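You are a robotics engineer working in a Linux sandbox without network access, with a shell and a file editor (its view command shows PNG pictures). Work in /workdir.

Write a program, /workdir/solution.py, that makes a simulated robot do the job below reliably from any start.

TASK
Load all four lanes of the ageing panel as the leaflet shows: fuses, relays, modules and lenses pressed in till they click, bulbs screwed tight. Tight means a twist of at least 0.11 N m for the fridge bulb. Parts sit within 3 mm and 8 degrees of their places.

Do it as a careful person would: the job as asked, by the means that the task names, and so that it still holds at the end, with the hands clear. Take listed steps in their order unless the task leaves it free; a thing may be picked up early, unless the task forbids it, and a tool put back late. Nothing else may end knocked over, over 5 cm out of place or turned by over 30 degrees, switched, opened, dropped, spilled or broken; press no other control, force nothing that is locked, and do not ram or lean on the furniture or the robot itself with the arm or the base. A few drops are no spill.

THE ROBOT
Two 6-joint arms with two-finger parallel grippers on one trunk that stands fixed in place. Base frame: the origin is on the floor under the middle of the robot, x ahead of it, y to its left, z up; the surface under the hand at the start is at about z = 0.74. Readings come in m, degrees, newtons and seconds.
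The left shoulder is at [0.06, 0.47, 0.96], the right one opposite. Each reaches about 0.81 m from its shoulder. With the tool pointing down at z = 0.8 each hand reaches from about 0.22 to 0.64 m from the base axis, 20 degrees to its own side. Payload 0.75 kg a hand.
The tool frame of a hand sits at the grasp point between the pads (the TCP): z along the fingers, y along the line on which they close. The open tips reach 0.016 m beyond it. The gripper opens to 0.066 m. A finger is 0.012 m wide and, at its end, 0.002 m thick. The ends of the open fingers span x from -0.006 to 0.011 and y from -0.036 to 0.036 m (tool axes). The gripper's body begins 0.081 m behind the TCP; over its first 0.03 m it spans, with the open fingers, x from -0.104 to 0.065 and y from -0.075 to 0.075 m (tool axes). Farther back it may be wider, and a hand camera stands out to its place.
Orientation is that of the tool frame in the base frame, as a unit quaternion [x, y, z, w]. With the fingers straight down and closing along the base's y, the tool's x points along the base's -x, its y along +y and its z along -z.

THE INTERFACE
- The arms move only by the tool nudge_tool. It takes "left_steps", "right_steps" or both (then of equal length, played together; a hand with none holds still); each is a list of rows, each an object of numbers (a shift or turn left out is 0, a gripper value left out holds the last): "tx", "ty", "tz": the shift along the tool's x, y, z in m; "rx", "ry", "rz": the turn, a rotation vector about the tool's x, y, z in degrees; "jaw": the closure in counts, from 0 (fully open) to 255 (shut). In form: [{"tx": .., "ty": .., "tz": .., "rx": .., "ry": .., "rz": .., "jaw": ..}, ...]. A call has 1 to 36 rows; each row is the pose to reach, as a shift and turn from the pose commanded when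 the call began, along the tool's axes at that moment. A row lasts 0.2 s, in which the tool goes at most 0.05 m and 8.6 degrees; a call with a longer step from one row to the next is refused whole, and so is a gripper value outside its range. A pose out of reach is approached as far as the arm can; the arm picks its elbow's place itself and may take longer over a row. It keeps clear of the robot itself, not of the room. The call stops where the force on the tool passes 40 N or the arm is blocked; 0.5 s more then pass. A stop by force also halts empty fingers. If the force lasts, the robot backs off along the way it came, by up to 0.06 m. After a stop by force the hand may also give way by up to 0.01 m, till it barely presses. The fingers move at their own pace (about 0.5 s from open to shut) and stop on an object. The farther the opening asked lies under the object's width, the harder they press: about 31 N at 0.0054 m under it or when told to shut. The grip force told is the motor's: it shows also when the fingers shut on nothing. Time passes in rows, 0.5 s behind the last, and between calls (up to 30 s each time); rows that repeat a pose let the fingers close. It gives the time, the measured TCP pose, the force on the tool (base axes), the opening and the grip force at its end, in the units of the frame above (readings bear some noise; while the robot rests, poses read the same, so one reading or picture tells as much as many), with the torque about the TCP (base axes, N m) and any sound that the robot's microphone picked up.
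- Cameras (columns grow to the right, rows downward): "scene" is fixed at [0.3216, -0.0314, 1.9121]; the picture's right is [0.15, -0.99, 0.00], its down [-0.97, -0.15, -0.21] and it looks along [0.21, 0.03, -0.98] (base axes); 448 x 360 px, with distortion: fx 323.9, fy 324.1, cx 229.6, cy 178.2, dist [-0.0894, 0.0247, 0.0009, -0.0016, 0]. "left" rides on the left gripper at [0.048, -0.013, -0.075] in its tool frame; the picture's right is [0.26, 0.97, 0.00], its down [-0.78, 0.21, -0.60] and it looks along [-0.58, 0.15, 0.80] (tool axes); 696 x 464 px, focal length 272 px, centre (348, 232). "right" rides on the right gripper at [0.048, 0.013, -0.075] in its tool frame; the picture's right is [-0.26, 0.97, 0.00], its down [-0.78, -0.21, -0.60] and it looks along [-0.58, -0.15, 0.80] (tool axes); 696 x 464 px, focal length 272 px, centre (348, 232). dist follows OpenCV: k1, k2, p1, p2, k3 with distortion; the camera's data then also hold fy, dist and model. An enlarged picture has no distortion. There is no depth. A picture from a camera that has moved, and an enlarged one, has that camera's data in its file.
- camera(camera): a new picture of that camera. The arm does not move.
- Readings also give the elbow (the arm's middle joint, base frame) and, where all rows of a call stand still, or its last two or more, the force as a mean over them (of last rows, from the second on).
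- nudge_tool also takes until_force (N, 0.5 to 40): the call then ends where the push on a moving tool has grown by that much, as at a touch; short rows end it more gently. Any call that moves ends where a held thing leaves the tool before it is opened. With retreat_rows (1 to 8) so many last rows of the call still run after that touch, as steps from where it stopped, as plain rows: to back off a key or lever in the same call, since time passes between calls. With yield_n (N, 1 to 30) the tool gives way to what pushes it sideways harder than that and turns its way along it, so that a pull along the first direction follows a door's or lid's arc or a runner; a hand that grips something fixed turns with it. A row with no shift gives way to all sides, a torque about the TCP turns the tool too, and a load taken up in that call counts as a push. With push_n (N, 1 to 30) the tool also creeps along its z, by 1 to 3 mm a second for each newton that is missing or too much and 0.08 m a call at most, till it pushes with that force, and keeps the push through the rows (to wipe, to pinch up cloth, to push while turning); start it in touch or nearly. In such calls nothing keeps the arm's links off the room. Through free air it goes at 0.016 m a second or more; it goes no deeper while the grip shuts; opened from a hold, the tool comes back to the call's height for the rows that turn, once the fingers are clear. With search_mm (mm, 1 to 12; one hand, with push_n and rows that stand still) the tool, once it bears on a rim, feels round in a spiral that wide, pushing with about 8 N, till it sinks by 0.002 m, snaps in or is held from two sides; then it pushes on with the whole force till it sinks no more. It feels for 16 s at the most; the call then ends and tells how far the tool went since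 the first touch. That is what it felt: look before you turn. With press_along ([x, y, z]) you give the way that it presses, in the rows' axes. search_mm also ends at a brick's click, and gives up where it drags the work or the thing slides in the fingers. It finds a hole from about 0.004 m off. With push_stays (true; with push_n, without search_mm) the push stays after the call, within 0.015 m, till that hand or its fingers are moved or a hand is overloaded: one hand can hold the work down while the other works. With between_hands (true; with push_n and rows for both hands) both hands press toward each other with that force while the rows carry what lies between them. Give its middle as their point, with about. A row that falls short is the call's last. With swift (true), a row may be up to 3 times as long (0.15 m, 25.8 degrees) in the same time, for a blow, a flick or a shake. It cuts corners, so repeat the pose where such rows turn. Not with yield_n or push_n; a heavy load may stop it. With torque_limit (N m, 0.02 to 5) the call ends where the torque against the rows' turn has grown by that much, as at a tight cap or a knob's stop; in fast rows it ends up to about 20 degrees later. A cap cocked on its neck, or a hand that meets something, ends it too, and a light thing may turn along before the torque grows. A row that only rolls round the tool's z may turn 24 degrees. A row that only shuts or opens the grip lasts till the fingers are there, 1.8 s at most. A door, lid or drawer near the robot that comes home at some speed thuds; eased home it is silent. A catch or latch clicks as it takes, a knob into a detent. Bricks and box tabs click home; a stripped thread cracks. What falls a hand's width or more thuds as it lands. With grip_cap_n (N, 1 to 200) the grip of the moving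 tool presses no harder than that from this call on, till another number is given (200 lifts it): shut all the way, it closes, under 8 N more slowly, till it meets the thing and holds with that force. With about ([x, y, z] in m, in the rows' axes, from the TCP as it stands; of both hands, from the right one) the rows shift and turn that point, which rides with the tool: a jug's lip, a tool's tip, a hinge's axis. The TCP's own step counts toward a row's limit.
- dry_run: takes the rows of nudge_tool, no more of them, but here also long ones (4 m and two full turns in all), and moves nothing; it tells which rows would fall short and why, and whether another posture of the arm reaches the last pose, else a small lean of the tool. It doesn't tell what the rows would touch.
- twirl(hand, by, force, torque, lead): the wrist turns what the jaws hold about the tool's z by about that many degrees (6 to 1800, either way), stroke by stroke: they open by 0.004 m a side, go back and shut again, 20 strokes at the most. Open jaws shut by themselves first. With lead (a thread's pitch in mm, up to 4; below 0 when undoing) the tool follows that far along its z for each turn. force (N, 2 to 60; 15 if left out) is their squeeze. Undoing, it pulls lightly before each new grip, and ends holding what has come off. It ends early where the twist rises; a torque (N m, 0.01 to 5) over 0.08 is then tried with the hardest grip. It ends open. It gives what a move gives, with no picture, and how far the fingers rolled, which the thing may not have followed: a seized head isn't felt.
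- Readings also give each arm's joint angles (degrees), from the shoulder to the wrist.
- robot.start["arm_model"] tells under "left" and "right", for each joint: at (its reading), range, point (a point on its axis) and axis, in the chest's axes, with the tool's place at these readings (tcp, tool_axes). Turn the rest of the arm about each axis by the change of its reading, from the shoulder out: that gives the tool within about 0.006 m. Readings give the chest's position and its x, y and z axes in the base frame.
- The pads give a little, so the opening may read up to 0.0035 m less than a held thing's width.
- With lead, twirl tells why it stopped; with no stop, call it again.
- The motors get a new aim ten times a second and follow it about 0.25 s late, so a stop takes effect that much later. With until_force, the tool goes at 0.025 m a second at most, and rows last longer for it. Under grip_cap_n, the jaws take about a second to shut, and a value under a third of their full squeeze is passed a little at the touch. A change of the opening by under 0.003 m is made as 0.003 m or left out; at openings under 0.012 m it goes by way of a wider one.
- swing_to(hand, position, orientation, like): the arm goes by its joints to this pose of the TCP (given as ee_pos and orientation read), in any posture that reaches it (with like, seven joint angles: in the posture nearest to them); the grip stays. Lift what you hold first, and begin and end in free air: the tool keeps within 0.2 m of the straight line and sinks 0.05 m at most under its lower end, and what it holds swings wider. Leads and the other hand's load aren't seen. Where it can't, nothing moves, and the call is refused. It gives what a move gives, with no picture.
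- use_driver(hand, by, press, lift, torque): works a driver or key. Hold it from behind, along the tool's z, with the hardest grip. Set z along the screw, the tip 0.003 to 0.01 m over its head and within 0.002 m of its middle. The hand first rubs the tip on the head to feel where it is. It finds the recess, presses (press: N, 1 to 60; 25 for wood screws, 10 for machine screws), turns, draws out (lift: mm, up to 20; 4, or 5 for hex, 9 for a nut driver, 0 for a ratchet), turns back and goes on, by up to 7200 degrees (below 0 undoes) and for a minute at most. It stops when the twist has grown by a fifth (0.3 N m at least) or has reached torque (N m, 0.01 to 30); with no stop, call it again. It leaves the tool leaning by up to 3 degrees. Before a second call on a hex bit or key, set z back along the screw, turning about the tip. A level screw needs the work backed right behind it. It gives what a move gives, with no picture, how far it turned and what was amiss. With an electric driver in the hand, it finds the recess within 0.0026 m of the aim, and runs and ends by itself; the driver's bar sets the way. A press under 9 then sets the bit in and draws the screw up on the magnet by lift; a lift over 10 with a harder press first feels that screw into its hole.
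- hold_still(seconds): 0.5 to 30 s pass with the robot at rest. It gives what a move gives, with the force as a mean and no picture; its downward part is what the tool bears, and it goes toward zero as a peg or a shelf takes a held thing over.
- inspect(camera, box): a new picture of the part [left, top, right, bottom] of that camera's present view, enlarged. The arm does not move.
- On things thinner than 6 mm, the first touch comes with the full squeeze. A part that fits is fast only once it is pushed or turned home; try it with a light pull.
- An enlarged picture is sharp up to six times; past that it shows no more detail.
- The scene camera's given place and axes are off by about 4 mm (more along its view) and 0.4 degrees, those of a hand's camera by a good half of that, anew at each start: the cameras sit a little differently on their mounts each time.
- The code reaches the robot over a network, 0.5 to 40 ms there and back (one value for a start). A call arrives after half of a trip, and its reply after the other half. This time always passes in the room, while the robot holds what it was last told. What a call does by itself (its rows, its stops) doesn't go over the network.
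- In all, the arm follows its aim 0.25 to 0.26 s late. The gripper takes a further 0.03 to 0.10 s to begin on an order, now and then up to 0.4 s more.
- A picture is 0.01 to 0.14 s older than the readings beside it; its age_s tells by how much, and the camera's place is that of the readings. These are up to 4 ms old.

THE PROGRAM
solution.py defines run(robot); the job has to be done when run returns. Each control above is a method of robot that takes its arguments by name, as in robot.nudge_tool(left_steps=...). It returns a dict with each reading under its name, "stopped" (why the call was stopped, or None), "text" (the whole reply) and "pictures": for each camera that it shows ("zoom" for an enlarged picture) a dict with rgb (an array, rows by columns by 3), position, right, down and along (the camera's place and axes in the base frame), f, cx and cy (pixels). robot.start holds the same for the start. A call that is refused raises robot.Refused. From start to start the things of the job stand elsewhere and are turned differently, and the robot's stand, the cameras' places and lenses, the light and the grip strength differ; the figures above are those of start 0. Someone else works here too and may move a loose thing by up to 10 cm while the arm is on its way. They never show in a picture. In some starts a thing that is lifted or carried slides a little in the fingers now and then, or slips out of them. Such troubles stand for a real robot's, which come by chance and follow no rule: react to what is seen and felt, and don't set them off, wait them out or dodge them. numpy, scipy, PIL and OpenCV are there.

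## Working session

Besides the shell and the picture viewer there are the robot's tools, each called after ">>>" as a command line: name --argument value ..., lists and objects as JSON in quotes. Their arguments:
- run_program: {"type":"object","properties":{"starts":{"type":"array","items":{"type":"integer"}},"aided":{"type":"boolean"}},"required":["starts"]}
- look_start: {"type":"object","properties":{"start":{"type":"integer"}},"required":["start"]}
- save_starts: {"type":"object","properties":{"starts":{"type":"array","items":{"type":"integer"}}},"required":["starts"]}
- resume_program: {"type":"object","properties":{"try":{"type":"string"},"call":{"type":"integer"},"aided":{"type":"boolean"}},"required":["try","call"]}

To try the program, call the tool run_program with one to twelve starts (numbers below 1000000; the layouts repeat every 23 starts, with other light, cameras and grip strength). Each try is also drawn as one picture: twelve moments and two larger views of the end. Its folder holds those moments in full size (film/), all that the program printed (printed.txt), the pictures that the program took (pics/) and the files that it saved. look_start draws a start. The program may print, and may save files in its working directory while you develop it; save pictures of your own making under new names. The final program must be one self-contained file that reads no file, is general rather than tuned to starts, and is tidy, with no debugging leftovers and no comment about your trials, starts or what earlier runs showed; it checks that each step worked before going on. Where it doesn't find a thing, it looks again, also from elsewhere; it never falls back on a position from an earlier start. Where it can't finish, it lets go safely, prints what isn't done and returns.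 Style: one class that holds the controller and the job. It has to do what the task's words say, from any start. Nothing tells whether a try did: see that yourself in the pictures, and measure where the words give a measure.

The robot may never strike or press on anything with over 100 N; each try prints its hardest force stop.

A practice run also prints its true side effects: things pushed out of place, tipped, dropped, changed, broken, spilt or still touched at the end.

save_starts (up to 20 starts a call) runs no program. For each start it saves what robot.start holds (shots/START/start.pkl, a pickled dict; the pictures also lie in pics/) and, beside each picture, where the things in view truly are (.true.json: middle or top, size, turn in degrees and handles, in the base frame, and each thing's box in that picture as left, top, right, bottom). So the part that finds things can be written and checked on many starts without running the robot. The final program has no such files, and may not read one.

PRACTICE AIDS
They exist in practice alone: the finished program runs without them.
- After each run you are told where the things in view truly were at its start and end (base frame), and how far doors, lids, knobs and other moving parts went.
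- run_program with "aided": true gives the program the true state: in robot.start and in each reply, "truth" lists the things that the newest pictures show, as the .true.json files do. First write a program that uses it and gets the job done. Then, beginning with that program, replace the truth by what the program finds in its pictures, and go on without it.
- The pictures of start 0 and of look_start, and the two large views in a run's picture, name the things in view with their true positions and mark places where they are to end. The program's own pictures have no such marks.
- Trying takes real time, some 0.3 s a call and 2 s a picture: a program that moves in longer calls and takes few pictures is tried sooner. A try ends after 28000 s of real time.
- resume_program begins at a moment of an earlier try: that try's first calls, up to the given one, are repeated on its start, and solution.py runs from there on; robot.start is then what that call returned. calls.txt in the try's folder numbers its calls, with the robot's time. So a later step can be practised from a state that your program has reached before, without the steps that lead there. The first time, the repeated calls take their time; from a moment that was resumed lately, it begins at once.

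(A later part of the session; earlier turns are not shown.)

```bash
cd /workdir && cat src/e_job.py
```

```text
    # ------------------------------------------------------------ finding the parts

    def things(self, but=None):
        """Shapes and poses of the panel, the racks and the parts that aren't in a hand."""
        parts = [(part.kind.shape, part.T) for part in self.parts if part is not but and part is not self.held]
        return [(self.panel_shape, self.panel_pose()), *self.racks, *parts]

    def on_panel(self, points):
        return (np.abs(apply(inv(self.panel_pose()), points)[..., :2]) < [0.112, 0.16]).all(-1)

    def missing(self):
        return [kind for kind in KINDS
                if sum(part.kind is kind for part in self.parts) < sum(step.count(kind) for step in LEAFLET)]

    def detect(self, view, thorough):
        """Fits of the missing kinds to what a view shows on the table; a thorough look takes in the panel too."""
        things = [(shape, T) for shape, T in self.things() if shape is not FUSE_RACK and shape is not BULB_RACK]
        fits, uv = [], grid(*map(np.arange, view.size))
        novel, inner = novelty(view, things), (np.abs(uv / view.size - 0.5) < 0.42).all(1)
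        for kind in self.missing():
            places = on_level(view, uv, TABLE_Z + 1.3 * kind.rests[0].height)
            wanted = (inner & over_table(places) & (thorough | ~self.on_panel(places))).reshape(novel.shape)
            for pixel in patches(view, kind, novel, wanted, 0.5 if thorough else 1.2):
                fits += self.try_rests(view, kind, pixel, things, kind.rests if thorough else kind.rests[:1])
        return fits

    def try_rests(self, view, kind, pixel, things, ways):
        """Fits to a patch of a part that lies in one of these ways, on the table or on the panel."""
        fits = []
        for way in ways:
            for raised in (False, True):
                floor = TABLE_Z + 0.03 * raised
                over_panel = self.on_panel(on_level(view, pixel[None], floor + 1.3 * way.height)[0])
                if over_panel == raised and not (raised and way.rack):
                    fits += examine(view, kind, pixel, way, things, floor)
            if any(found.score > 1.4 for found in fits):
                break
        return fits

    def overviews(self):
        """Batches of views, each time from other places: of the scene camera, then of one hand's after another."""
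        shift = np.r_[35 * DITHER[self.surveys % len(DITHER)], 0]
        self.surveys += 1
        yield [self.look_down_at(np.r_[p, TABLE_Z] + shift, 0.15) for p in TILES]
        for hand, stands in LOOKOUTS.items():
            for stand in stands:
                self.travel(hand, shifted(stand, shift), JAW_SPAN)
                yield [self.look(hand)]
            self.park(hand)

    def adopt(self, found, former):
        """Takes a fit for a missing part, unless its place is taken or it has twice proved a mirage."""
        kind, T = found.kind, found.T
        failures = sum(other is kind and alike(at, T) for other, at in self.mirages)
        taken = any(np.linalg.norm((part.T - T)[:3, 3]) < 0.018 for part in self.parts)
        if taken or failures > 1 or kind not in self.missing():
            return
        if kind.rests[0].rack is None and height_at(relief(self.racks), T[:3, 3]) > TABLE_Z + MM:
            return
        part = Record(kind=kind, T=T, socket=None, home=False)
        for before in former:
            if before.kind is kind and alike(before.T, T):
                part.T, part.socket = nearest([T, T @ pose(rz(np.pi))], before.T), before.socket
        self.parts.append(part)
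        if found.rack and all(np.linalg.norm((at - T)[:2, 3]) > 0.02 for _, at in self.racks):
            self.racks.append((found.rack, T))

    def survey(self, doubtful):
        """Looks for the missing parts, and anew for the doubtful ones: for the plain ones first, and on from
        elsewhere while some are missing."""
        for hand in SIDE:
            self.travel(hand, ASIDE[hand])
            self.parked.add(hand)
        self.parts = [part for part in self.parts if all(part is not other for other in doubtful)]
        for views in self.overviews():
            for thorough, least in ((False, 1.0), (True, 1.1), (True, 0.9)):
                fits = [found for view in views if self.missing() for found in self.detect(view, thorough)]
                for found in sorted(fits, key=lambda found: (found.rack is None, -found.score)):
                    if found.share > 0.5 and found.score > least:
                        self.adopt(found, doubtful)
            if not self.missing():
                return
        for part in doubtful:
            self.adopt(Record(kind=part.kind, T=part.T, rack=None), doubtful)

    def find_again(self, view, part):
        """Improves a loose part's pose from a hand's camera; false if it isn't there."""
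        things, raised = self.things(but=part), self.on_panel(part.T[:3, 3])
        if raised:
            self.sight(view, "panel", in_camera(view, self.things()[1:]))

        def lay(T, tilt=2 * raised):
            turn = 0 if is_round(part.kind, T) else 5
            spread = spread_at(pose(p=T[:3, 3]), (4, 4, 1.3 + 0.25 * tilt), (tilt, tilt, turn))
            return lay_closely(view, part.kind.near, T, spread, things)

        found = lay(part.T)
        if found.share < 0.85:
            found = surer(found, [lay(shifted(part.T, np.r_[shift, 0])) for shift in grid(*[(-0.012, 0.012)] * 2)])
        if found.share < (0.85 if raised else 0.72):
            found = surer(found, [lay(part.T, tilt) for tilt in (7, 14)])
        if found.share < 0.76:
            pixel = project(view, apply(inv(view.T), part.T[:3, 3]))
            fits = self.try_rests(view, part.kind, pixel, things, part.kind.rests)
            found = surer(found, [lay(rough.T) for rough in sorted(fits, key=lambda rough: -rough.score)[:3]])
        self.note("find", part, found, part.T)
        if found.share > 0.65:
            part.T = found.T
        return found.share > 0.65

    def find_held(self, view, hand):
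        """Improves the held part's pose in the tool's frame; looks farther if it seems to have slid."""
        part, at, things = self.held, self.hand_pose(hand), self.things()
        axes = pose(at[:3, :3], apply(at, part.T[:3, 3]))

        def lay(slide, slack=3):
            T = axes @ exp6(mm_deg((slide[0], 0, slide[1]), (0, slide[2], 0))) @ inv(axes) @ at @ part.T
            spread = spread_at(axes, (slack, 0.4, slack), (0.8, 2.5 * slack, 0.8))
            return lay_closely(view, part.kind.near, T, spread, things, slack > 1)

        found = surer(lay((0, 0, 0), 1), [lay((0, 0, 0), 2)])
        if found.share < 0.84:
            found = surer(found, map(lay, np.vstack([np.eye(3), -np.eye(3)]) * (5, 5, 12)))
        self.note("held", part, found, at @ part.T)
        if found.share > 0.5:
            part.T = inv(at) @ found.T

    # ------------------------------------------------------------ choosing grasps

    def seat(self, kind, lane):
        return pose(p=kind.seat + [0, LANES[lane] * MM, 0])

    def holds(self, kind, T, heights, wanted=True):
        """For each hand and grasp: what it costs to hold a part at this pose, and the part's best turn for it."""
        costs = np.full((len(SIDE), len(kind.grasps), len(kind.turns)), np.inf)
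        for k, turn in enumerate(kind.turns):
            tools = T @ turn @ kind.grasps
            fitting = (np.abs(tools[:, 2, 1]) < 0.55) & (tools[:, 2, 2] < -0.48) & (tools[:, 2, 0] < 0.6)
            for h, g in np.argwhere(fitting & np.broadcast_to(wanted, costs.shape[:2])):
                hand, at, width = list(SIDE)[h], tools[g], kind.widths[g]
                cost = awkwardness(self.joints_for(hand, at))
                if cost < np.inf:
                    cost = max(cost, awkwardness(self.joints_for(hand, shifted(at, 0.03 * UP))))
                if cost < np.inf:
                    room = clearance(heights, hand_points(width, width + GAP), at)
                    lean, roll = np.arcsin(-at[2, :2]) / DEG
                    cost += ((lean - 15) / 28) ** 2 + (roll / 12) ** 2 + width / 0.03 + max(0, 1 - room / (3 * MM))
                    costs[h, g, k] = cost if room > 0 else np.inf
        return Record(T=T, cost=costs.min(2), turn=costs.argmin(2), socket=None)

    def stations(self, part, lane, heights, tumble):
        """Poses in which a part may be put down to be taken anew, each with its socket if it is one."""
        kind, others = part.kind, [other for other in self.parts if other is not part]
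        if kind in (FUSE, BULB):
            taken = [lane] + [other.socket for other in others if other.kind is kind]
            for socket in set(range(len(LANES))) - set(taken):
                yield shifted(self.panel_pose() @ self.seat(kind, socket), kind.perch * UP), socket
        spots = [np.array([x, y, 0]) for x, y in STATIONS]
        around = np.c_[grid(*[np.linspace(-0.045, 0.045, 13)] * 2), np.zeros(169)]
        spots = [p for p in spots if height_at(heights, p + around).max() < TABLE_Z + MM][:3]
        for p in spots:
            for way in kind.rests:
                if way.rack is None and (tumble or way.R[2, 2] > 0.9 and kind is not FUSE):
                    for yaw in np.arange(0, 360, 30):
                        yield pose(rz(yaw * DEG) @ way.R, p + (TABLE_Z + way.height) * UP), None

    def plan(self, part, lane, shunned):
        """The first carry of the cheapest way from where a part lies to its seat; shunned grasps cost more."""
        kind, heights = part.kind, relief(self.things(but=part))
        start = self.holds(kind, part.T, heights)
        goal = self.holds(kind, self.panel_pose() @ self.seat(kind, lane), heights)
        start.cost, goal.socket, goal.rest = start.cost + shunned, lane, 0.0
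        stops, best = [goal], (start.cost + goal.cost).min()
        for tumble in (False, True):
            if best < (np.inf if tumble else 2 * REGRASP):
                break
            stops = [goal]
            for T, socket in self.stations(part, lane, heights, tumble):
                stops.append(self.holds(kind, T, heights, tumble | np.isfinite(start.cost) | np.isfinite(goal.cost)))
                stops[-1].socket, stops[-1].rest = socket, np.inf
            costs, rests = np.array([stop.cost for stop in stops]), np.array([stop.rest for stop in stops])
            for _ in range(3 if tumble else 1):
                onward = (costs + rests[:, None, None]).min(0)
                rests[1:] = (costs[1:] + onward).min((1, 2)) + REGRASP
            for stop, rest in zip(stops, rests):
                stop.rest = rest
            best = (start.cost + costs + rests[:, None, None]).min()
        if best == np.inf:
            return None
        stop = min(stops, key=lambda stop: (start.cost + stop.cost).min() + stop.rest)
        h, g = np.unravel_index((start.cost + stop.cost).argmin(), start.cost.shape)
        return Record(part=part, hand=list(SIDE)[h], grasp=kind.grasps[g], width=kind.widths[g], choice=(h, g), cost=best,
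                      turn=kind.turns[start.turn[h, g]], to=stop.T @ kind.turns[stop.turn[h, g]], socket=stop.socket)

    # ------------------------------------------------------------ handling

    def holding(self, carry):
        return abs(self.opening(carry.hand) - carry.width + 0.001) < 0.004

    def hover(self, carry):
        """Brings the open hand over a part and looks at it; false if it isn't there."""
        hand, part = carry.hand, carry.part
        self.park_other(hand)
        T = part.T @ carry.turn @ carry.grasp
        height = top_of(part.kind.shape, part.T) - apply(T, TIP)[2] + 0.016
        self.travel(hand, backed_off(T, height), min(carry.width + GAP, JAW_SPAN))
        return self.find_again(self.look(hand), part)

    def pick(self, carry):
        """Takes the part under the hand and lifts it; false if it can't or it doesn't stay in the fingers."""
        hand, part = carry.hand, carry.part
        T = part.T @ carry.turn @ carry.grasp
        over = backed_off(T, (self.hand_pose(hand) - T)[2, 3])
        if (np.abs(self.miss_of(hand, over, TIP)) > mm_deg((3, 3, 20), 8)).any():
            self.move(hand, over, step=0.006)
            self.align(hand, over, TIP, 2.5 * MM, 5 * MM, tries=3)
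        self.move(hand, over, backed_off(T, 2 * MM), step=0.006)
        stopped_short = self.miss_of(hand, T, TIP)[2] < -7 * MM and self.reading[hand + "_force"][2] > 9
        if stopped_short or self.align(hand, T, TIP, 1.2 * MM, 0.8 * MM)[2] < -3 * MM:
            return False
        self.set_jaws(hand, 0, grip_cap_n=BULB_GRIP if part.kind is BULB else 200)
        if not self.holding(carry):
            return False
        carry.origin = Record(to=part.T @ carry.turn, socket=part.socket)
        lying = inv(self.hand_pose(hand)) @ part.T @ carry.turn
        pitch = rotvec(lying[:3, :3] @ carry.grasp[:3, :3])[1]
        part.T = pose(ry(pitch) @ carry.grasp[:3, :3].T, lying[:3, 3] * [1, 0, 1])
        self.held, part.socket = part, None
        self.find_held(self.look(hand), hand)
        self.rise(hand, 0.028 if part.kind is BULB else 0.015)
        return self.holding(carry)

    def release(self, carry):
        """Lets go and lifts the hand clear."""
        hand, part = carry.hand, self.held
        self.relax(hand)
        part.T, self.held = self.hand_pose(hand) @ part.T, None
        self.set_jaws(hand, min(carry.width + GAP, JAW_SPAN))
        self.rise(hand, top_of(part.kind.shape, part.T) - apply(self.hand_pose(hand), TIP)[2] + 0.015)

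    def put_down(self, carry):
        """Sets the held part on the table."""
        hand, part = carry.hand, self.held
        self.travel(hand, shifted(carry.to @ inv(part.T), 0.012 * UP))
        if not self.holding(carry):
            return False
        self.find_held(self.look(hand), hand)
        over = shifted(carry.to @ inv(part.T), 0.005 * UP)
        self.move(hand, over, step=0.005)
        height = self.poise(hand, carry.to @ inv(part.T), part.T[:3, 3], 2.5 * MM)
        self.lower(hand, part.T[:3, 3], height + 2 * MM, 1)
        self.release(carry)
        part.T = pose(carry.to[:3, :3], np.r_[part.T[:2, 3], carry.to[2, 3]])
        return self.find_again(self.look(hand), part)

    def measure(self, carry):
        """From one picture: where the held part sits in the hand, and where its seat lies."""
        hand, part = carry.hand, self.held
        view = self.look(hand)
        others = in_camera(view, self.things()[1:] + [(part.kind.shape, self.hand_pose(hand) @ part.T)])
        found = self.sight(view, "panel", others)
        self.find_held(view, hand)
        panel = view.T @ found.T if found else self.panel_pose()
        seat = panel @ self.seat(part.kind, carry.socket)
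        return nearest([seat @ turn for turn in part.kind.turns], carry.to)

    def land(self, carry, offset):
        """Sets the held part down in its socket with a light push; returns how it lies there, from its seat."""
        hand, part, kind = carry.hand, self.held, self.held.kind
< truncated lines 271-314 >
... = self.land(carry, offset - stray)
            stray += 0.35 * np.clip(off[:2] - offset, -1.5 * MM, 1.5 * MM)
            self.note("off", off)
            sunk, miss = kind.rim - off[2], np.abs(off[:2] - offset).max()
            if not self.holding(carry):
                return False
            if kind is BULB:
                if sunk > 5 * MM:
                    return True
                blocked += 1
                offset = self.bias(carry) + DITHER[blocked % len(DITHER)]
            elif not press:
                if miss < 1.6 * MM and sunk > -3 * MM:
                    return True
            elif sunk > 1.5 * MM or miss < kind.funnel + 0.04 * MM * attempt and sunk > -3 * MM:
                tipped = self.push_in(carry, off)
                if tipped is None:
                    return True
                blocked += 1
                offset = self.bias(carry) + DITHER[blocked % len(DITHER)]
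                if np.linalg.norm(tipped) > 2 * DEG:
                    offset = np.clip(off[:2] + 1.2 * MM * tipped / np.linalg.norm(tipped), -2.5 * MM, 2.5 * MM)
            self.relax(hand)
            self.lift(hand, part.T[:3, 3], max(kind.rim - self.held_off(carry, seat)[2], 0) + 0.004)
        return False

    def push_in(self, carry, landed):
        """Presses the held part on from where it has landed. If it is caught on a rim or a stop, it tips toward
        the opening, and that tilt is returned."""
        hand, part, clicks, off = carry.hand, self.held, self.clicks, landed
        for force in (12, 20):
            self.press(hand, part.T[:3, 3], max(off[2], 0), (force,))
            if self.clicks == clicks:
                off = self.held_off(carry, self.measure(carry))
                self.note("after", off)
            if self.clicks > clicks:
                return None
            if part.kind is FUSE:
                caught = abs(off[3]) > 2.8 * DEG
            else:
                play = 4 * DEG if off[2] > 5 * MM else 9 * DEG
                caught = off[2] > 0.75 * part.kind.rim or np.linalg.norm(off[3:5]) > play
            if caught:
                return np.cross(off[3:] - landed[3:], UP)[:2] * [part.kind is not FUSE, 1]
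        return None

    def press(self, hand, point, depth, forces):
        """Pushes a point on the tool straight down, force by force, till a click is heard."""
        q, J = self.read_joints(hand), self.point_jacobian(hand, point)
        down = np.linalg.solve(J.T @ J + 0.01 ** 2 * np.eye(6), -J[2] * depth)
        start, T, clicks = q + FRICTION * np.eye(6)[1], self.hand_pose(hand), self.clicks
        self.drift[hand] *= 0
        for force in forces:
            ramp = np.linspace(force - 8, force, 5)
            aims = [start + down * min(f / 12, 1) - J[2] * f / STIFFNESS for f in ramp]
            stopped = self.drive(hand, aims + aims[-1:])["stopped"]
            self.note("pressed", force, -self.miss_of(hand, T, point))
            if stopped or self.clicks > clicks:
                break

    def press_top(self, hand, part, height):
        """Presses with the fingertips on a part that lies so far over its seat; on its raised side if it leans."""
        self.set_jaws(hand, 0.004)
        raised = (UP - part.T[:3, 2]) * (part.kind is not FUSE)
        now, top = self.hand_pose(hand), part.T[:3, 3] + part.kind.half[2] * (UP + raised)
        corner = min(TIP_CORNERS, key=lambda p: apply(now, p)[2])
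        T = shifted(now, top - apply(now, corner))
        self.move(hand, shifted(T, 0.005 * UP), step=0.005)
        self.lower(hand, corner, self.poise(hand, T, corner, 1.2 * MM) + MM, 2)
        self.press(hand, corner, height, (12, 19, 24))
        self.relax(hand)
        self.move(hand, shifted(T, 0.02 * UP), step=0.008)
        self.set_jaws(hand, BULB_OPENING)

    def seated(self, hand, part):
        """Looks how a part that was let go lies in its socket; returns its offset from its seat, if it is seen."""
        view = self.look(hand)
        found = self.sight(view, "panel", in_camera(view, self.things()[1:]))
        seat = (view.T @ found.T if found else self.panel_pose()) @ self.seat(part.kind, part.socket)
        seat = nearest([seat @ turn for turn in part.kind.turns], part.T)

        def lay(height, slack):
            T = shifted(seat, height * UP)
            spread = spread_at(T, (0.5 * slack, 0.5 * slack, 2), (3 * slack, 3 * slack, slack))
            return lay_closely(view, part.kind.near, T, spread, self.things(but=part))

        found = max(lay(0, 1), lay(part.kind.perch, 1), key=lambda found: found.share + found.like)
        if found.share < 0.8:
            found = surer(found, [lay(part.kind.perch, 3), lay(part.kind.rim, 3)])
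        self.note("home", part, found, seat)
        if found.share < 0.55:
            return None
        part.T = found.T
        return log6(inv(seat) @ found.T)

    def press_home(self, hand, part, clicked):
        """Sees to it that a part in its socket has clicked and lies in its seat."""
        for attempt in range(4):
            off, clicks = self.seated(hand, part), self.clicks
            if off is None:
                return clicked
            if off[2] < (3 * MM if clicked else MM if part.kind in LENSES else -2 * MM):
                return clicked
            tilt = np.linalg.norm(off[3:4] if part.kind is FUSE else off[3:5])
            if attempt == 3 or np.abs(off[:2]).max() > 3 * MM or off[2] > part.kind.perch + 3.5 * MM or tilt > 11 * DEG:
                return False
            self.press_top(hand, part, max(off[2], MM))
            clicked |= self.clicks > clicks

    # ------------------------------------------------------------ bulbs

    def stroke(self, part):
        """The hand and lean that turn a bulb farthest at a time, and the yaws that the hand goes through."""
        heights, points = relief(self.things(but=part)), hand_points(2 * BULB.half[1], BULB_OPENING)
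        waist, options = apply(self.panel_pose(), self.seat(BULB, part.socket)[:3, 3]) + BULB_WAIST * UP, []
        for hand in SIDE:
            for lean in range(25, 60, 5):
                arc = []
                for yaw in range(120, -95, -5):
                    T = grasp(waist, yaw, lean, BULB_PAST)
                    cost = awkwardness(self.joints_for(hand, T))
                    arc = arc[-18:] + [(yaw, cost)] if cost < 3.2 and clearance(heights, points, T) > 3 * MM else []
                    if len(arc) > 3:
                        yaws, costs = np.transpose(arc)
                        options.append(Record(worth=len(arc) - costs.mean() - lean / 20, hand=hand, lean=lean, yaws=yaws))
        return max(options, key=lambda option: option.worth, default=None)

    def bulb_height(self, hand, part):
        """Looks how far the bulb between the open fingers stands over its seat."""
        view, things = self.look(hand), self.things(but=part)
        guess, J = self.expected(view, "panel")
        panel = fit(view, self.panel_shape, guess, self.doubt(J), in_camera(view, self.things()[1:]), wide=False)
        if panel.share > 0.4:
            view.T = self.panel_pose() @ inv(panel.T)
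        found = lay_closely(view, BULB.near, part.T, spread_at(part.T, (0.05, 0.05, 1), 0), things, wide=False)
        seat = self.panel_pose() @ self.seat(BULB, part.socket)
        height = np.clip((found.T - seat)[2, 3], -MM, BULB.perch + 2 * MM)
        part.T = shifted(seat, height * UP)
        self.note("bulb", round(height * 1e3, 2), round(found.share, 2), round(panel.share, 2))
        return height

    def twist(self, hand, point):
        """The torque on the tool about the vertical through a point, with the joints' friction in it."""
        lever = self.hand_pose(hand)[:3, 3] - point
        return (self.reading[hand + "_moment"] + np.cross(lever, self.reading[hand + "_force"]))[2]

    def screw(self, part):
        """Turns a bulb in, stroke by stroke, till it sinks no more and the fingers slip on it under the twist."""
        stroke = self.stroke(part)
        if stroke is None:
            return False
        hand, span = stroke.hand, stroke.yaws[0] - stroke.yaws[-1]
        self.note("stroke", hand, stroke.lean, stroke.yaws[[0, -1]])
        self.park_other(hand)

        def at(yaw):
            return grasp(part.T[:3, 3] + BULB_WAIST * UP, yaw, stroke.lean, BULB_PAST)

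        part.T = shifted(self.panel_pose() @ self.seat(BULB, part.socket), BULB.perch * UP)
        self.travel(hand, shifted(at(stroke.yaws[0]), 0.035 * UP), BULB_OPENING)
        self.move(hand, at(stroke.yaws[0]), step=0.008)
        grip, running, tight = BULB_GRIP, [], 0
        for count in range(int(2000 / span)):
            if count:
                self.follow(hand, [at(yaw) for yaw in stroke.yaws[::-1]] + [at(stroke.yaws[0])])
            self.align(hand, at(stroke.yaws[0]), TIP, 1.5 * MM, 2.5 * MM, tries=3)
            height = self.bulb_height(hand, part)
            self.set_jaws(hand, 0, grip_cap_n=grip)
            axis, start = pose(p=part.T[:3, 3]), self.hand_pose(hand)
            way = [shifted(axis @ pose(rz(-turn * DEG)) @ inv(axis) @ start, -(MM + BULB_PITCH * turn / 360) * UP)
                   for turn in stroke.yaws[0] - stroke.yaws]
            self.follow(hand, way + way[-1:])
            twist = self.twist(hand, axis[:3, 3])
            self.note("twist", round(twist, 2), grip, self.miss_of(hand, way[-1], TIP))
            self.set_jaws(hand, BULB_OPENING)
            if height > 1.5 * MM or not running:
                running.append(twist)
            elif twist - np.median(running) > BULB_TWIST:
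                tight += 1
            elif height < 0.3 * MM:
                grip += 2
            if tight == 2:
                break
        self.rise(hand, 0.04)
        return tight == 2

    # ------------------------------------------------------------ the job

    def deliver(self, carry, lane):
        """Takes the held part to where a carry ends and lets it go; false if that doesn't work out."""
        part, clicks = self.held, self.clicks
        if carry.socket is None:
            return self.put_down(carry)
        if not self.insert(carry, carry.socket == lane):
            return False
        self.release(carry)
        part.socket = carry.socket
        if part.socket == lane:
            part.home = self.screw(part) if part.kind is BULB else self.press_home(carry.hand, part, self.clicks > clicks)
            if not part.home:
                self.note("TROUBLE", "lens" if part.kind in LENSES else "home")
        return True

    def attempt(self, step, *arguments):
        """Runs a step; false if it fails, or asks for a pose that the arm can't take."""
        try:
            return step(*arguments)
        except (ValueError, self.robot.Refused) as error:
            self.note("NOTE", "refused", str(error)[:80])
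            return False

    def let_go(self):
        """Opens the hand, just over whatever lies below if a part is still in it, and lifts it clear."""
        carry, part = self.carry, self.held
        if part and self.holding(carry):
            corners = apply(self.hand_pose(carry.hand) @ part.T, np.vstack(part.kind.shape.ends))
            self.rise(carry.hand, (height_at(relief(self.things()), corners) - corners[:, 2]).max() + MM)
        if part:
            self.release(carry)
        self.set_jaws(carry.hand, min(carry.width + GAP, JAW_SPAN))
        self.rise(carry.hand, 0.04)

    def back_out(self, carry):
        """Frees the hand after a carry has failed. A part that is still in it goes back to where it came from."""
        if self.held and self.holding(carry):
            if self.attempt(self.deliver, Record(**vars(carry) | vars(carry.origin)), None):
                return
        self.let_go()
        self.survey([carry.part])

    def install(self, kind, lane):
        """Gets one part into its seat. Lenses of one colour look alike, but each clicks in one lane alone:
        one that doesn't is left lying there, to be taken on to the other lane."""
        self.note("=====", kind.name, lane)
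        part, shunned = None, np.zeros((len(SIDE), len(kind.grasps)))
        for _ in range(10):
            loose = [other for other in self.parts if other.kind is kind and not other.home]
            loose.sort(key=lambda other: (other.socket != lane, not self.on_panel(other.T[:3, 3]), other is not part,
                                          other.T[1, 3]))
            carry = next(filter(None, (self.plan(other, lane, shunned) for other in loose)), None)
            self.note("plan", carry)
            if carry is None:
                self.survey([other for other in self.parts if other.socket is None])
                return False
            part, planned, self.carry = carry.part, carry.part.T, carry
            if not self.attempt(self.hover, carry):
                self.note("TROUBLE", "find")
                self.mirages.append((kind, part.T))
                self.survey([part])
            elif np.abs(part.T - planned).max() > 0.3:
                continue
            elif not (self.attempt(self.pick, carry) and self.attempt(self.deliver, carry, lane)):
                self.note("TROUBLE", "carry")
                self.back_out(carry)
            elif part.socket != lane:
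                continue
            elif part.home or kind in LENSES:
                return part.home
            shunned[carry.choice] += 2
        return False

    def prepare(self):
        for hand in SIDE:
            self.swing(hand, ASIDE[hand])
            self.parked.add(hand)
        self.find_panel()
        for hand in SIDE:
            self.calibrate(hand)
            self.swing(hand, ASIDE[hand])
        self.survey([])

    def load(self):
        """Goes through the leaflet step by step, and comes back to a lane that didn't work out."""
        self.prepare()
        for step in LEAFLET:
            for _ in range(3):
                for lane in reversed(range(len(LANES))):
                    if not self.done(step[lane], lane) and not self.attempt(self.install, step[lane], lane) and self.held:
                        self.let_go()

    def done(self, kind, lane):
        return any(part.kind is kind and part.socket == lane and part.home for part in self.parts)

    def run(self):
        """Does the job as far as it can be done, takes the hands away and tells what is left."""
        try:
            self.load()
        except Exception as error:
            print("Stopped early:", error)
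            if self.carry:
                self.attempt(self.let_go)
        for hand in SIDE:
            self.attempt(self.park, hand)
        left = [f"{kind.name} in lane {lane + 1}" for step in LEAFLET for lane, kind in enumerate(step)
                if not self.done(kind, lane)]
        print("Not done: " + ", ".join(left) if left else "All four lanes are loaded.")


def run(robot):
    PanelLoader(robot).run()
```

```bash
cd /workdir && sed -n 266,318p src/e_job.py; cat src/c_parts.py
```

```text
        return nearest([seat @ turn for turn in part.kind.turns], carry.to)

    def land(self, carry, offset):
        """Sets the held part down in its socket with a light push; returns how it lies there, from its seat."""
        hand, part, kind = carry.hand, self.held, self.held.kind
        seat = self.measure(carry)
        foot, T = apply(part.T, -kind.half[2] * UP), shifted(seat @ inv(part.T), np.r_[offset, kind.rim])
        if kind is BULB:
            self.lower(hand, foot, self.poise(hand, shifted(T, -3 * MM * UP), foot, MM), 0)
            self.move(hand, shifted(T, (kind.perch - kind.rim - MM) * UP), step=0.002)
        else:
            self.lower(hand, foot, self.poise(hand, T, foot, 0.6 * MM) + kind.rim - kind.perch + 0.5 * MM, 1.5)
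        return self.held_off(carry, self.measure(carry))

    def held_off(self, carry, seat):
        """How far the held part's foot is shifted and turned from its place in a seat."""
        T, foot = self.hand_pose(carry.hand) @ self.held.T, -self.held.kind.half[2] * UP
        return np.r_[apply(T, foot) - apply(seat, foot), rotvec(T[:3, :3] @ seat[:3, :3].T)]

    def approach(self, carry):
        """Brings the held part over its socket, and then straight down to just over the rim."""
        hand, part = carry.hand, self.held
        seat = self.measure(carry)
        heights = max(self.held_off(carry, seat)[2], part.kind.rim + 0.004), part.kind.rim + 0.004
        self.move(hand, *(shifted(seat @ inv(part.T), height * UP) for height in heights), step=0.005)

    def bias(self, carry):
        """How far off its seat a held part seems to be when it is in line with its socket: the hand's camera
        sees it from one side only, and a fuse's caps mirror the table over the outer lanes."""
        kind = carry.part.kind
        if kind is FUSE:
            return np.array([0, FUSE_BIAS[carry.socket]])
        if kind in RELAYS:
            return RELAY_BIAS * (carry.to @ carry.grasp)[:2, 2]
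        return BULB_BIAS if kind is BULB else FRAME_BIAS * [1, SIDE[carry.hand]]

    def insert(self, carry, press):
        """Brings the held part into its socket; if asked, it also pushes it in, which mostly makes it click."""
        hand, part, kind = carry.hand, self.held, self.held.kind
        seat, blocked = self.panel_pose() @ pose(carry.to[:3, :3], self.seat(kind, carry.socket)[:3, 3]), 0
        self.travel(hand, shifted(seat @ inv(part.T), (kind.rim + 0.016) * UP))
        offset, stray = self.bias(carry), np.zeros(2)
        for attempt in range(14):
            pitched = np.linalg.norm(rotvec(part.T[:3, :3] @ carry.grasp[:3, :3])) > 14 * DEG
            if not self.holding(carry) or blocked and pitched:
                return False
            if (np.abs(self.held_off(carry, seat)) > mm_deg((4, 4, kind.rim / MM + 8), 2.5)).any():
                self.approach(carry)
            off = self.land(carry, offset - stray)
            stray += 0.35 * np.clip(off[:2] - offset, -1.5 * MM, 1.5 * MM)
            self.note("off", off)
            sunk, miss = kind.rim - off[2], np.abs(off[:2] - offset).max()
            if not self.holding(carry):


# ---------------------------------------------------------------- the parts, about their middles and turned as when seated

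def bevelled(x, y, low, high, bevel):
    inner = (low + bevel, high - bevel)
    return np.vstack([box(x, y - bevel, inner), box(x - bevel, y, inner), box(x - bevel, y - bevel, (low, high))])


def fuse_model(glossy=False):
    def barrel(rings):
        return lathe(rings)[:, [0, 2, 1]]
    cap = barrel([(7, 15.18), (7, 24.4), (5.9, 25.5)])
    return model([solid(barrel([(6.79, -15.18), (6.79, 15.18)]), (252, 246, 240), (190, 180, 150)),
                  solid(barrel([(6.85, -3.14), (6.85, 3.14)]), (215, 90, 82), (165, 65, 42)),
                  *(solid(cap * [1, end, 1], (182, 182, 180), (124, 134, 115), glossy) for end in (1, -1))])


def relay_model(top, side):
    return model([solid(bevelled(11, 14, -18, -10.8, 0.8), (215, 205, 185), (165, 155, 132), creases=False),
                  solid(bevelled(11.02, 14.02, -12.9, 18, 1.4), top, side, creases=False)])


def module_model():
    return model([solid(bevelled(22, 13.03, -6.5, 6.5, 1), (238, 237, 234), (195, 197, 191)),
                  solid(box(18.9, 10, (5.5, 6.65)), (62, 126, 80), (62, 126, 80)),
                  *(solid(box(3.3, 3.3, (6.5, 8.3)) + [x, 0, 0], (238, 221, 88), (170, 170, 65))
                    for x in (-11.9, 0, 11.9))])


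def lens_model(top, side, creases):
    return model([solid(box(27.18, 18.22, (-11.3, 11.3)), top, side, creases=creases)])


def bulb_model(top, glass, collar, glossy=False):
    dome = [(12.6 * np.cos(a), 18.6 + 12.9 * np.sin(a)) for a in np.array([0, 20, 40, 60, 78]) * DEG]
    return model([solid(lathe([(12.6, 3.6), *dome]), top, glass, glossy),
                  solid(lathe([(11.3, -6.8), (12.6, -5.2), (12.6, 3.6)]), collar, collar, glossy),
                  solid(lathe([(6.6, -13.3), (10.2, -6.8)]), collar, collar, glossy),
                  solid(lathe([(4, -31), (6.6, -27.5), (6.6, -13.3)]), (140, 140, 140), (127, 128, 131), glossy)])


FUSE_RACK = model([solid(box(30, 19, (-13.3, -7)), (250, 212, 50), (200, 165, 30))])
BULB_RACK = model([solid(box(19, 32, (-36, -31)), (165, 165, 175), (120, 124, 128)),
                   solid(lathe([(12.1, -31), (12.1, -17.3)]), (160, 160, 168), (118, 124, 126)),
                   solid(lathe([(8, -18), (8, -17.25)]), (60, 60, 60), (60, 60, 60))])


def rest(R, height, rack=None):
    """A way in which a part may lie, with the height of its middle over the table."""
    return Record(R=R, height=height * MM, rack=rack)


def box_rests(x, y, z):
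    return [rest(np.eye(3), z), rest(ry(np.pi / 2), x), rest(rx(np.pi / 2), y), rest(rx(np.pi), z)]


def grasp(point, yaw, lean, past=0.0):
    """The tool's pose with its fingertips at a point, or so far past it."""
    T = tool((0, 0, 0), yaw, lean)
    return shifted(T, point - T[:3, :3] @ (TIP - past * UP))


def backed_off(T, height):
    """A grasp's pose, raised along the plane between the fingers."""
    up = UP - T[2, 1] * T[:3, 1]
    return shifted(T, height * up / up[2])


def top_of(shape, T):
    return apply(T, np.vstack(shape.ends))[:, 2].max()


def part_kind(name, shape, half, rests, marks, grip, yaws, turns, seat, rim, perch, funnel, past=0.0, near=None):
    """half: half its size. marks: colours that give it away, and the width of that patch. grip: the fingertips'
    height over its middle. yaws: from where it is taken. turns: at how many turns it looks the same. seat: x and z
    of its middle on the panel. rim, perch: how far over that it lies when it misses and before it clicks.
    funnel: from how far off a push guides it in. near: its look from close by, if that is another."""
    half = np.array(half) * MM
    grasps = np.array([grasp(grip * MM * UP, yaw, lean, past) for yaw in yaws for lean in range(-180, 180, 5)])
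    return Record(name=name, shape=shape, near=near or shape, half=half, rests=rests,
                  marks=tone(np.array(marks[:-1], float)), patch=marks[-1] * MM,
                  grasps=grasps, widths=2 * np.abs(grasps[:, :3, 1]) @ half,
                  turns=[pose(rz(2 * np.pi * k / turns)) for k in range(turns)],
                  seat=np.array([seat[0], 0, seat[1]]) * MM, rim=rim * MM, perch=perch * MM, funnel=funnel * MM)


def relay_kind(name, top, side):
    return part_kind(name, relay_model(top, side), (11, 14, 18), box_rests(11, 14, 18), (top, side, 18),
                     3, (0, 90, 180, 270), 1, (RELAY_X, 18), 8.9, 3, 0.7)


def lens_kind(name, top, side):
    return part_kind(name, lens_model(top, side, False), (27.2, 18.2, 11.3), box_rests(27.2, 18.2, 11.3),
                     (top, side, 32), 2, (0, 90, 180, 270), 1, (MODULE_X, 11.3), 5.2, 3, 0.15,
                     near=lens_model(top, side, True))


FUSE = part_kind("fuse", fuse_model(), (6.8, 25.5, 6.8), [rest(np.eye(3), 13.3, FUSE_RACK), rest(np.eye(3), 6.9)],
                 ((215, 90, 82), (165, 65, 42), 6), 2, (90,), 2, (FUSE_X, 10.7), 5.8, 5.8, 0.6, 0.004,
                 fuse_model(True))
BLUE_RELAY = relay_kind("blue relay", (82, 126, 217), (49, 83, 138))
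BLACK_RELAY = relay_kind("black relay", (69, 70, 70), (44, 51, 47))
MODULE = part_kind("module", module_model(), (22, 13, 6.5), box_rests(22, 13, 6.5),
                   ((62, 126, 80), (150, 180, 85), (225, 220, 95), 14), 2.5, (0, 90, 180, 270), 1,
                   (MODULE_X, 6.5), 5.2, 2.5, 0.9)
CLEAR_LENS = lens_kind("clear lens", (200, 203, 202), (160, 172, 164))
ORANGE_LENS = lens_kind("orange lens", (243, 165, 63), (176, 109, 39))
BULB_WAIST, BULB_PAST = 0.011, 0.007
BULB = part_kind("bulb", bulb_model((245, 242, 226), (219, 213, 185), (210, 211, 204)), (12.7, 12.7, 31),
                 [rest(np.eye(3), 36, BULB_RACK), rest(ry(np.pi / 2), 12.7)], ((245, 242, 226), (219, 213, 185), 20),
                 BULB_WAIST / MM, (0,), 24, (LAMP_X, 34.7), 17.4, 8.3, 0, BULB_PAST,
                 bulb_model((130, 126, 100), (130, 126, 100), (170, 170, 170), True))
RELAYS, LENSES = [BLUE_RELAY, BLACK_RELAY], [CLEAR_LENS, ORANGE_LENS]
KINDS = (FUSE, *RELAYS, MODULE, *LENSES, BULB)
LEAFLET = ([FUSE] * 4, RELAYS + RELAYS[::-1], [MODULE] * 4, LENSES * 2, [BULB] * 4)


# ---------------------------------------------------------------- finding parts

TABLE_LOW, TABLE_HIGH = np.array([0.22, -0.72]), np.array([0.82, 0.5])


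def on_level(view, uv, z):
    """Where the rays of these pixels meet a level plane."""
    rays = rays_of(view, uv) @ view.T[:3, :3].T
    return view.T[:3, 3] + rays * (z - view.T[2, 3]) / np.minimum(rays[:, 2:], -1e-3)


def over_table(points):
    return ((points[..., :2] > TABLE_LOW) & (points[..., :2] < TABLE_HIGH)).all(-1)


def grid(xs, ys):
    return np.stack(np.meshgrid(xs, ys), -1).reshape(-1, 2)


def balance(view):
    """The picture's tones, shifted so that the table has its usual colour."""
    tones = tone(cv2.GaussianBlur(view.rgb, (0, 0), 0.8))
    uv = grid(*(np.arange(0, n, 6) for n in view.size))
    seen = tones[uv[:, 1], uv[:, 0]][over_table(on_level(view, uv, TABLE_Z))] - tone(TABLE_COLOUR)
    shift = np.zeros(3, np.float32)
    for width in (0.22, 0.12, 0.06):
        near = seen[np.linalg.norm((seen - shift) * [0.35, 1, 1], axis=1) < width]
        if len(near) > 50:
            shift = np.median(near, axis=0)
    return tones - shift


def unlike(a, b):
    """How unlike two tones are, from 0 to 1; shade counts for little."""
    d = ((a - b) * [0.55, 1, 1]) ** 2
    allowed = 0.055 + 0.2 * np.linalg.norm((b - tone(np.full(3, 170.0))) * [0.55, 1, 1], axis=-1)
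    return d.sum(-1) / (d.sum(-1) + allowed ** 2)


def board_poses(view):
    """The two poses of the panel that suit a red patch of its board's size, if a view shows one."""
    mask = (view.tones @ [0, 1, -0.35] > 0.1).astype(np.uint8)
    gap = 1 + int(0.007 * view.f / (view.T[2, 3] - BOARD_Z))
    count, labels = cv2.connectedComponents(cv2.dilate(mask, np.ones((gap, gap))))
    for label in range(1, count):
        points = on_level(view, np.argwhere((labels == label) & (mask > 0))[:, ::-1], BOARD_Z)
        middle, size, yaw = cv2.minAreaRect(points[:, :2].astype(np.float32))
        if over_table(np.array(middle)) and np.abs(np.sort(size) / 2 / MM / BOARD_HALF - 1).max() < 0.2:
            yaw += 90 * (size[0] > size[1])
            return [pose(rz(turn * DEG), (*middle, BOARD_Z)) for turn in (yaw, yaw + 180)]
    return []


def novelty(view, things):
    """For each pixel, how unlike it is to what these things and the table would show there."""
    steps = [np.arange(1, n, 3) for n in view.size]
    colour = cast(view, grid(*steps), in_camera(view, things))[1].reshape(len(steps[1]), -1, 3)
    due = cv2.resize(tone(colour), tuple(view.size), interpolation=cv2.INTER_NEAREST)
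    return unlike(view.tones, due)


def patches(view, kind, novel, wanted, apart):
    """Pixels in novel patches that have a kind's colours, the best first and so many patch widths apart."""
    like = np.minimum(1 - np.min([unlike(view.tones, mark) for mark in kind.marks], axis=0), 1.6 * novel)
    width = kind.patch * view.f / (view.T[2, 3] - TABLE_Z) * abs(view.T[2, 2]) ** 0.5
    like, pixels = cv2.GaussianBlur(like.astype(np.float32), (0, 0), width / 3) * wanted, []
    while like.max() > 0.3 and len(pixels) < 10 / apart:
        pixels.append(cv2.minMaxLoc(like)[3])
        cv2.circle(like, pixels[-1], int(apart * max(width, 6)), 0, -1)
    return np.array(pixels, float).reshape(-1, 2)


def likeness(view, shape, T, others):
    """How much better the picture is explained with a thing at this pose than without it, up to 1."""
    uv = project(view, apply(T, np.vstack(shape.ends)))
    border = 0.15 * np.ptp(uv, axis=0).min()
    low, high = np.maximum(uv.min(0) - border, 0), np.minimum(uv.max(0) + border, view.size - 1)
    if (high - low < 4).any():
        return -1.0
    uv = grid(*np.linspace(low, high, 26).T)
    depth, colour = cast(view, uv, [(shape, T)])
    behind, ground = cast(view, uv, others)
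    shown, beside = depth < behind, np.isinf(depth) & np.isinf(behind)
    if shown.sum() < 0.4 * np.isfinite(depth).sum() + 10:
        return -1.0
    seen = lookup(view.tones, uv)
    gain = np.minimum(unlike(seen[shown], tone(ground[shown])), 0.8) - unlike(seen[shown], tone(colour[shown]))
    spill = unlike(seen[beside], np.median(seen[shown], axis=0)) < np.minimum(unlike(seen[beside], tone(TABLE_COLOUR)), 0.5)
    return float(gain.mean() / 0.8 - 0.8 * spill.sum() / (len(spill) + 20))


def in_camera(view, things):
    """Things given in the base frame, and the fingers, as a view's camera has them."""
    return [(shape, inv(view.T) @ T) for shape, T in things] + view.fingers


def lay_part(view, kind, way, T, spread, things):
    """Fits a part that lies in this way near a pose; the spread is given in the base frame."""
    into_camera, others, rack = inv(view.T), in_camera(view, things), way.rack
    under = [] if rack is None else [(rack, into_camera @ T)]
    found = fit(view, kind.shape, into_camera @ T, adjoint(into_camera) @ spread, others + under)
    found.like = likeness(view, kind.shape, found.T, others)
    found.score = found.share + found.like
    if rack is not None:
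        found.score += min(likeness(view, rack, found.T, [(kind.shape, found.T), *others]) + 0.25, 0.05)
    found.T, found.rack, found.kind = view.T @ found.T, rack, kind
    return found


def lay_closely(view, shape, T, spread, things, wide=True):
    """Fits a part that is close to the camera and in the hand's shade: by its colours, then by any edges."""
    into_camera, others = inv(view.T), in_camera(view, things)
    spread = adjoint(into_camera) @ spread
    rough = fit(view, shape, into_camera @ T, spread, others, wide)
    found = fit(view, Record(**vars(shape) | {"glossy": shape.glossy | True}), rough.T, spread / 2, others, False)
    found.T, found.like = view.T @ found.T, rough.share
    return found


def surer(found, others):
    """A fit, unless one of the others is clearly better."""
    return max([found, *others], key=lambda other: other.share + 0.03 * (other is found))


def is_round(kind, T):
    """Whether turning about the vertical makes no difference to a part."""
    return kind is BULB and T[2, 2] > 0.9


def alike(A, B):
    """Whether two poses of a part have about the same place and the same side up."""
    return np.linalg.norm((A - B)[:3, 3]) < 0.01 and abs(A[2, :3] @ B[2, :3]) > 0.8


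def examine(view, kind, uv, way, things, floor):
    """Fits to a patch of the picture of a part that lies in this way, on the table or askew on a higher floor."""
    into_camera, others = inv(view.T), in_camera(view, things)
    p = on_level(view, uv[None], floor + way.height + 0.4 * min(way.height, kind.half.max()) * (kind is not FUSE))[0]
    p[2] = floor + way.height
    yaws = [0] if is_round(kind, way.R) else np.arange(0, 180 if way.R[2, 2] ** 2 > 0.5 else 360, 22.5)

    def like(T):
        return likeness(view, kind.shape, into_camera @ T, others)

    def best_turns():
        return sorted((pose(rz(yaw * DEG) @ way.R, p) for yaw in yaws), key=like)[:-3:-1]

    T = best_turns()[0]
    if like(T) < (-0.45 if kind is MODULE else -0.15):
        return []
    for step in (0.6, 0.4):
        T = max((shifted(T, np.r_[shift, 0] * step * kind.half.min()) for shift in grid(*[(-1, 0, 1)] * 2)), key=like)
    p, askew = T[:3, 3], floor > TABLE_Z
    spread = spread_at(pose(p=p), (4, 4, 5 * askew), (14 * askew, 14 * askew, 12 * (len(yaws) > 1)))
    fits = [lay_part(view, kind, way, T, spread, things) for T in best_turns()]
    for found in fits:
        found.score -= 0.2 * (way is not kind.rests[0]) + 0.15 * askew
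    return fits


# ---------------------------------------------------------------- room for the hand

MAP_LOW, MAP_SIZE = np.array([0.0, -0.85]), (1000, 1500)
ROBOT_PLATE = (model([solid(box((0, 220), 700, (0, 40)), (60, 60, 60))]), pose(p=TABLE_Z * UP))
HAND_BODY = [box((20, 67), 30, (-115, -78)), box(35, 76, (-115, -81)), box((-105, 0), 35, (-150, -105))]


def relief(things):
    """A map of heights in steps of a millimetre, each thing a little widened."""
    heights = np.full(MAP_SIZE[::-1], TABLE_Z, np.float32)
    bodies = [apply(T, body.V) for shape, T in [ROBOT_PLATE, *things] for body in shape.solids]
    for V in sorted(bodies, key=lambda V: V[:, 2].max()):
        corners = cv2.convexHull(np.round((V[:, :2] - MAP_LOW) / MM).astype(np.int32))
        cv2.fillConvexPoly(heights, corners, float(V[:, 2].max()))
    return cv2.dilate(heights, np.ones((3, 3)))


def height_at(heights, points):
    cell = np.clip((points[..., :2] - MAP_LOW) / MM + 0.5, 0, np.array(MAP_SIZE) - 1).astype(int)
    return heights[cell[..., 1], cell[..., 0]]


def skin(corners, spacing):
    """Points spread over the surface of a convex body."""
    points = []
    for A, B, C in corners[ConvexHull(corners).simplices]:
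        n = int(max(np.linalg.norm([A - B, B - C, C - A], axis=1)) / spacing) + 1
        points += [A + (i * (B - A) + j * (C - A)) / n for i in range(n + 1) for j in range(n + 1 - i)]
    points = np.array(points)
    spaced = points[np.unique(np.round(points / spacing), axis=0, return_index=True)[1]]
    return np.vstack([corners, spaced])


FINGER_SKIN = np.vstack([skin(FINGER[0], 5), skin(FINGER[1], 12)]) * MM
BODY_SKIN = np.vstack([skin(corners, 14) for corners in HAND_BODY]) * MM


def hand_points(*openings):
    """Points on the hand, in the tool's frame, with the fingers at these openings."""
    return np.vstack([BODY_SKIN, *((FINGER_SKIN + [0, opening / 2, 0]) * [1, side, 1]
                                   for opening in openings for side in (1, -1))])


def clearance(heights, points, T):
    """How far these points of the hand are over the things below; those far from the tips need more room."""
    placed = apply(T, points)
    return (placed[:, 2] - height_at(heights, placed) + 0.04 * np.minimum(points[:, 2], 0)).min()


def awkwardness(q):
    """How ill a posture suits fine work: near the arm's full length, a straight wrist or a joint's end."""
    if q is None or (q < JOINT_LOW + 4 * DEG).any() or (q > JOINT_HIGH - 4 * DEG).any():
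        return np.inf
    lift, bend, wrist = q[1] / DEG, (q[2] - CRANK) / DEG, q[4] / DEG
    if bend < 20 or wrist < 9:
        return np.inf
    excess = [(55 - bend) / 14, (bend - 130) / 12, (25 - wrist) / 9, (lift - 60) / 10,
              *(np.abs(q[[3, 5]]) / DEG - 100) / 35]
    return float((np.maximum(excess, 0) ** 2).sum())
```

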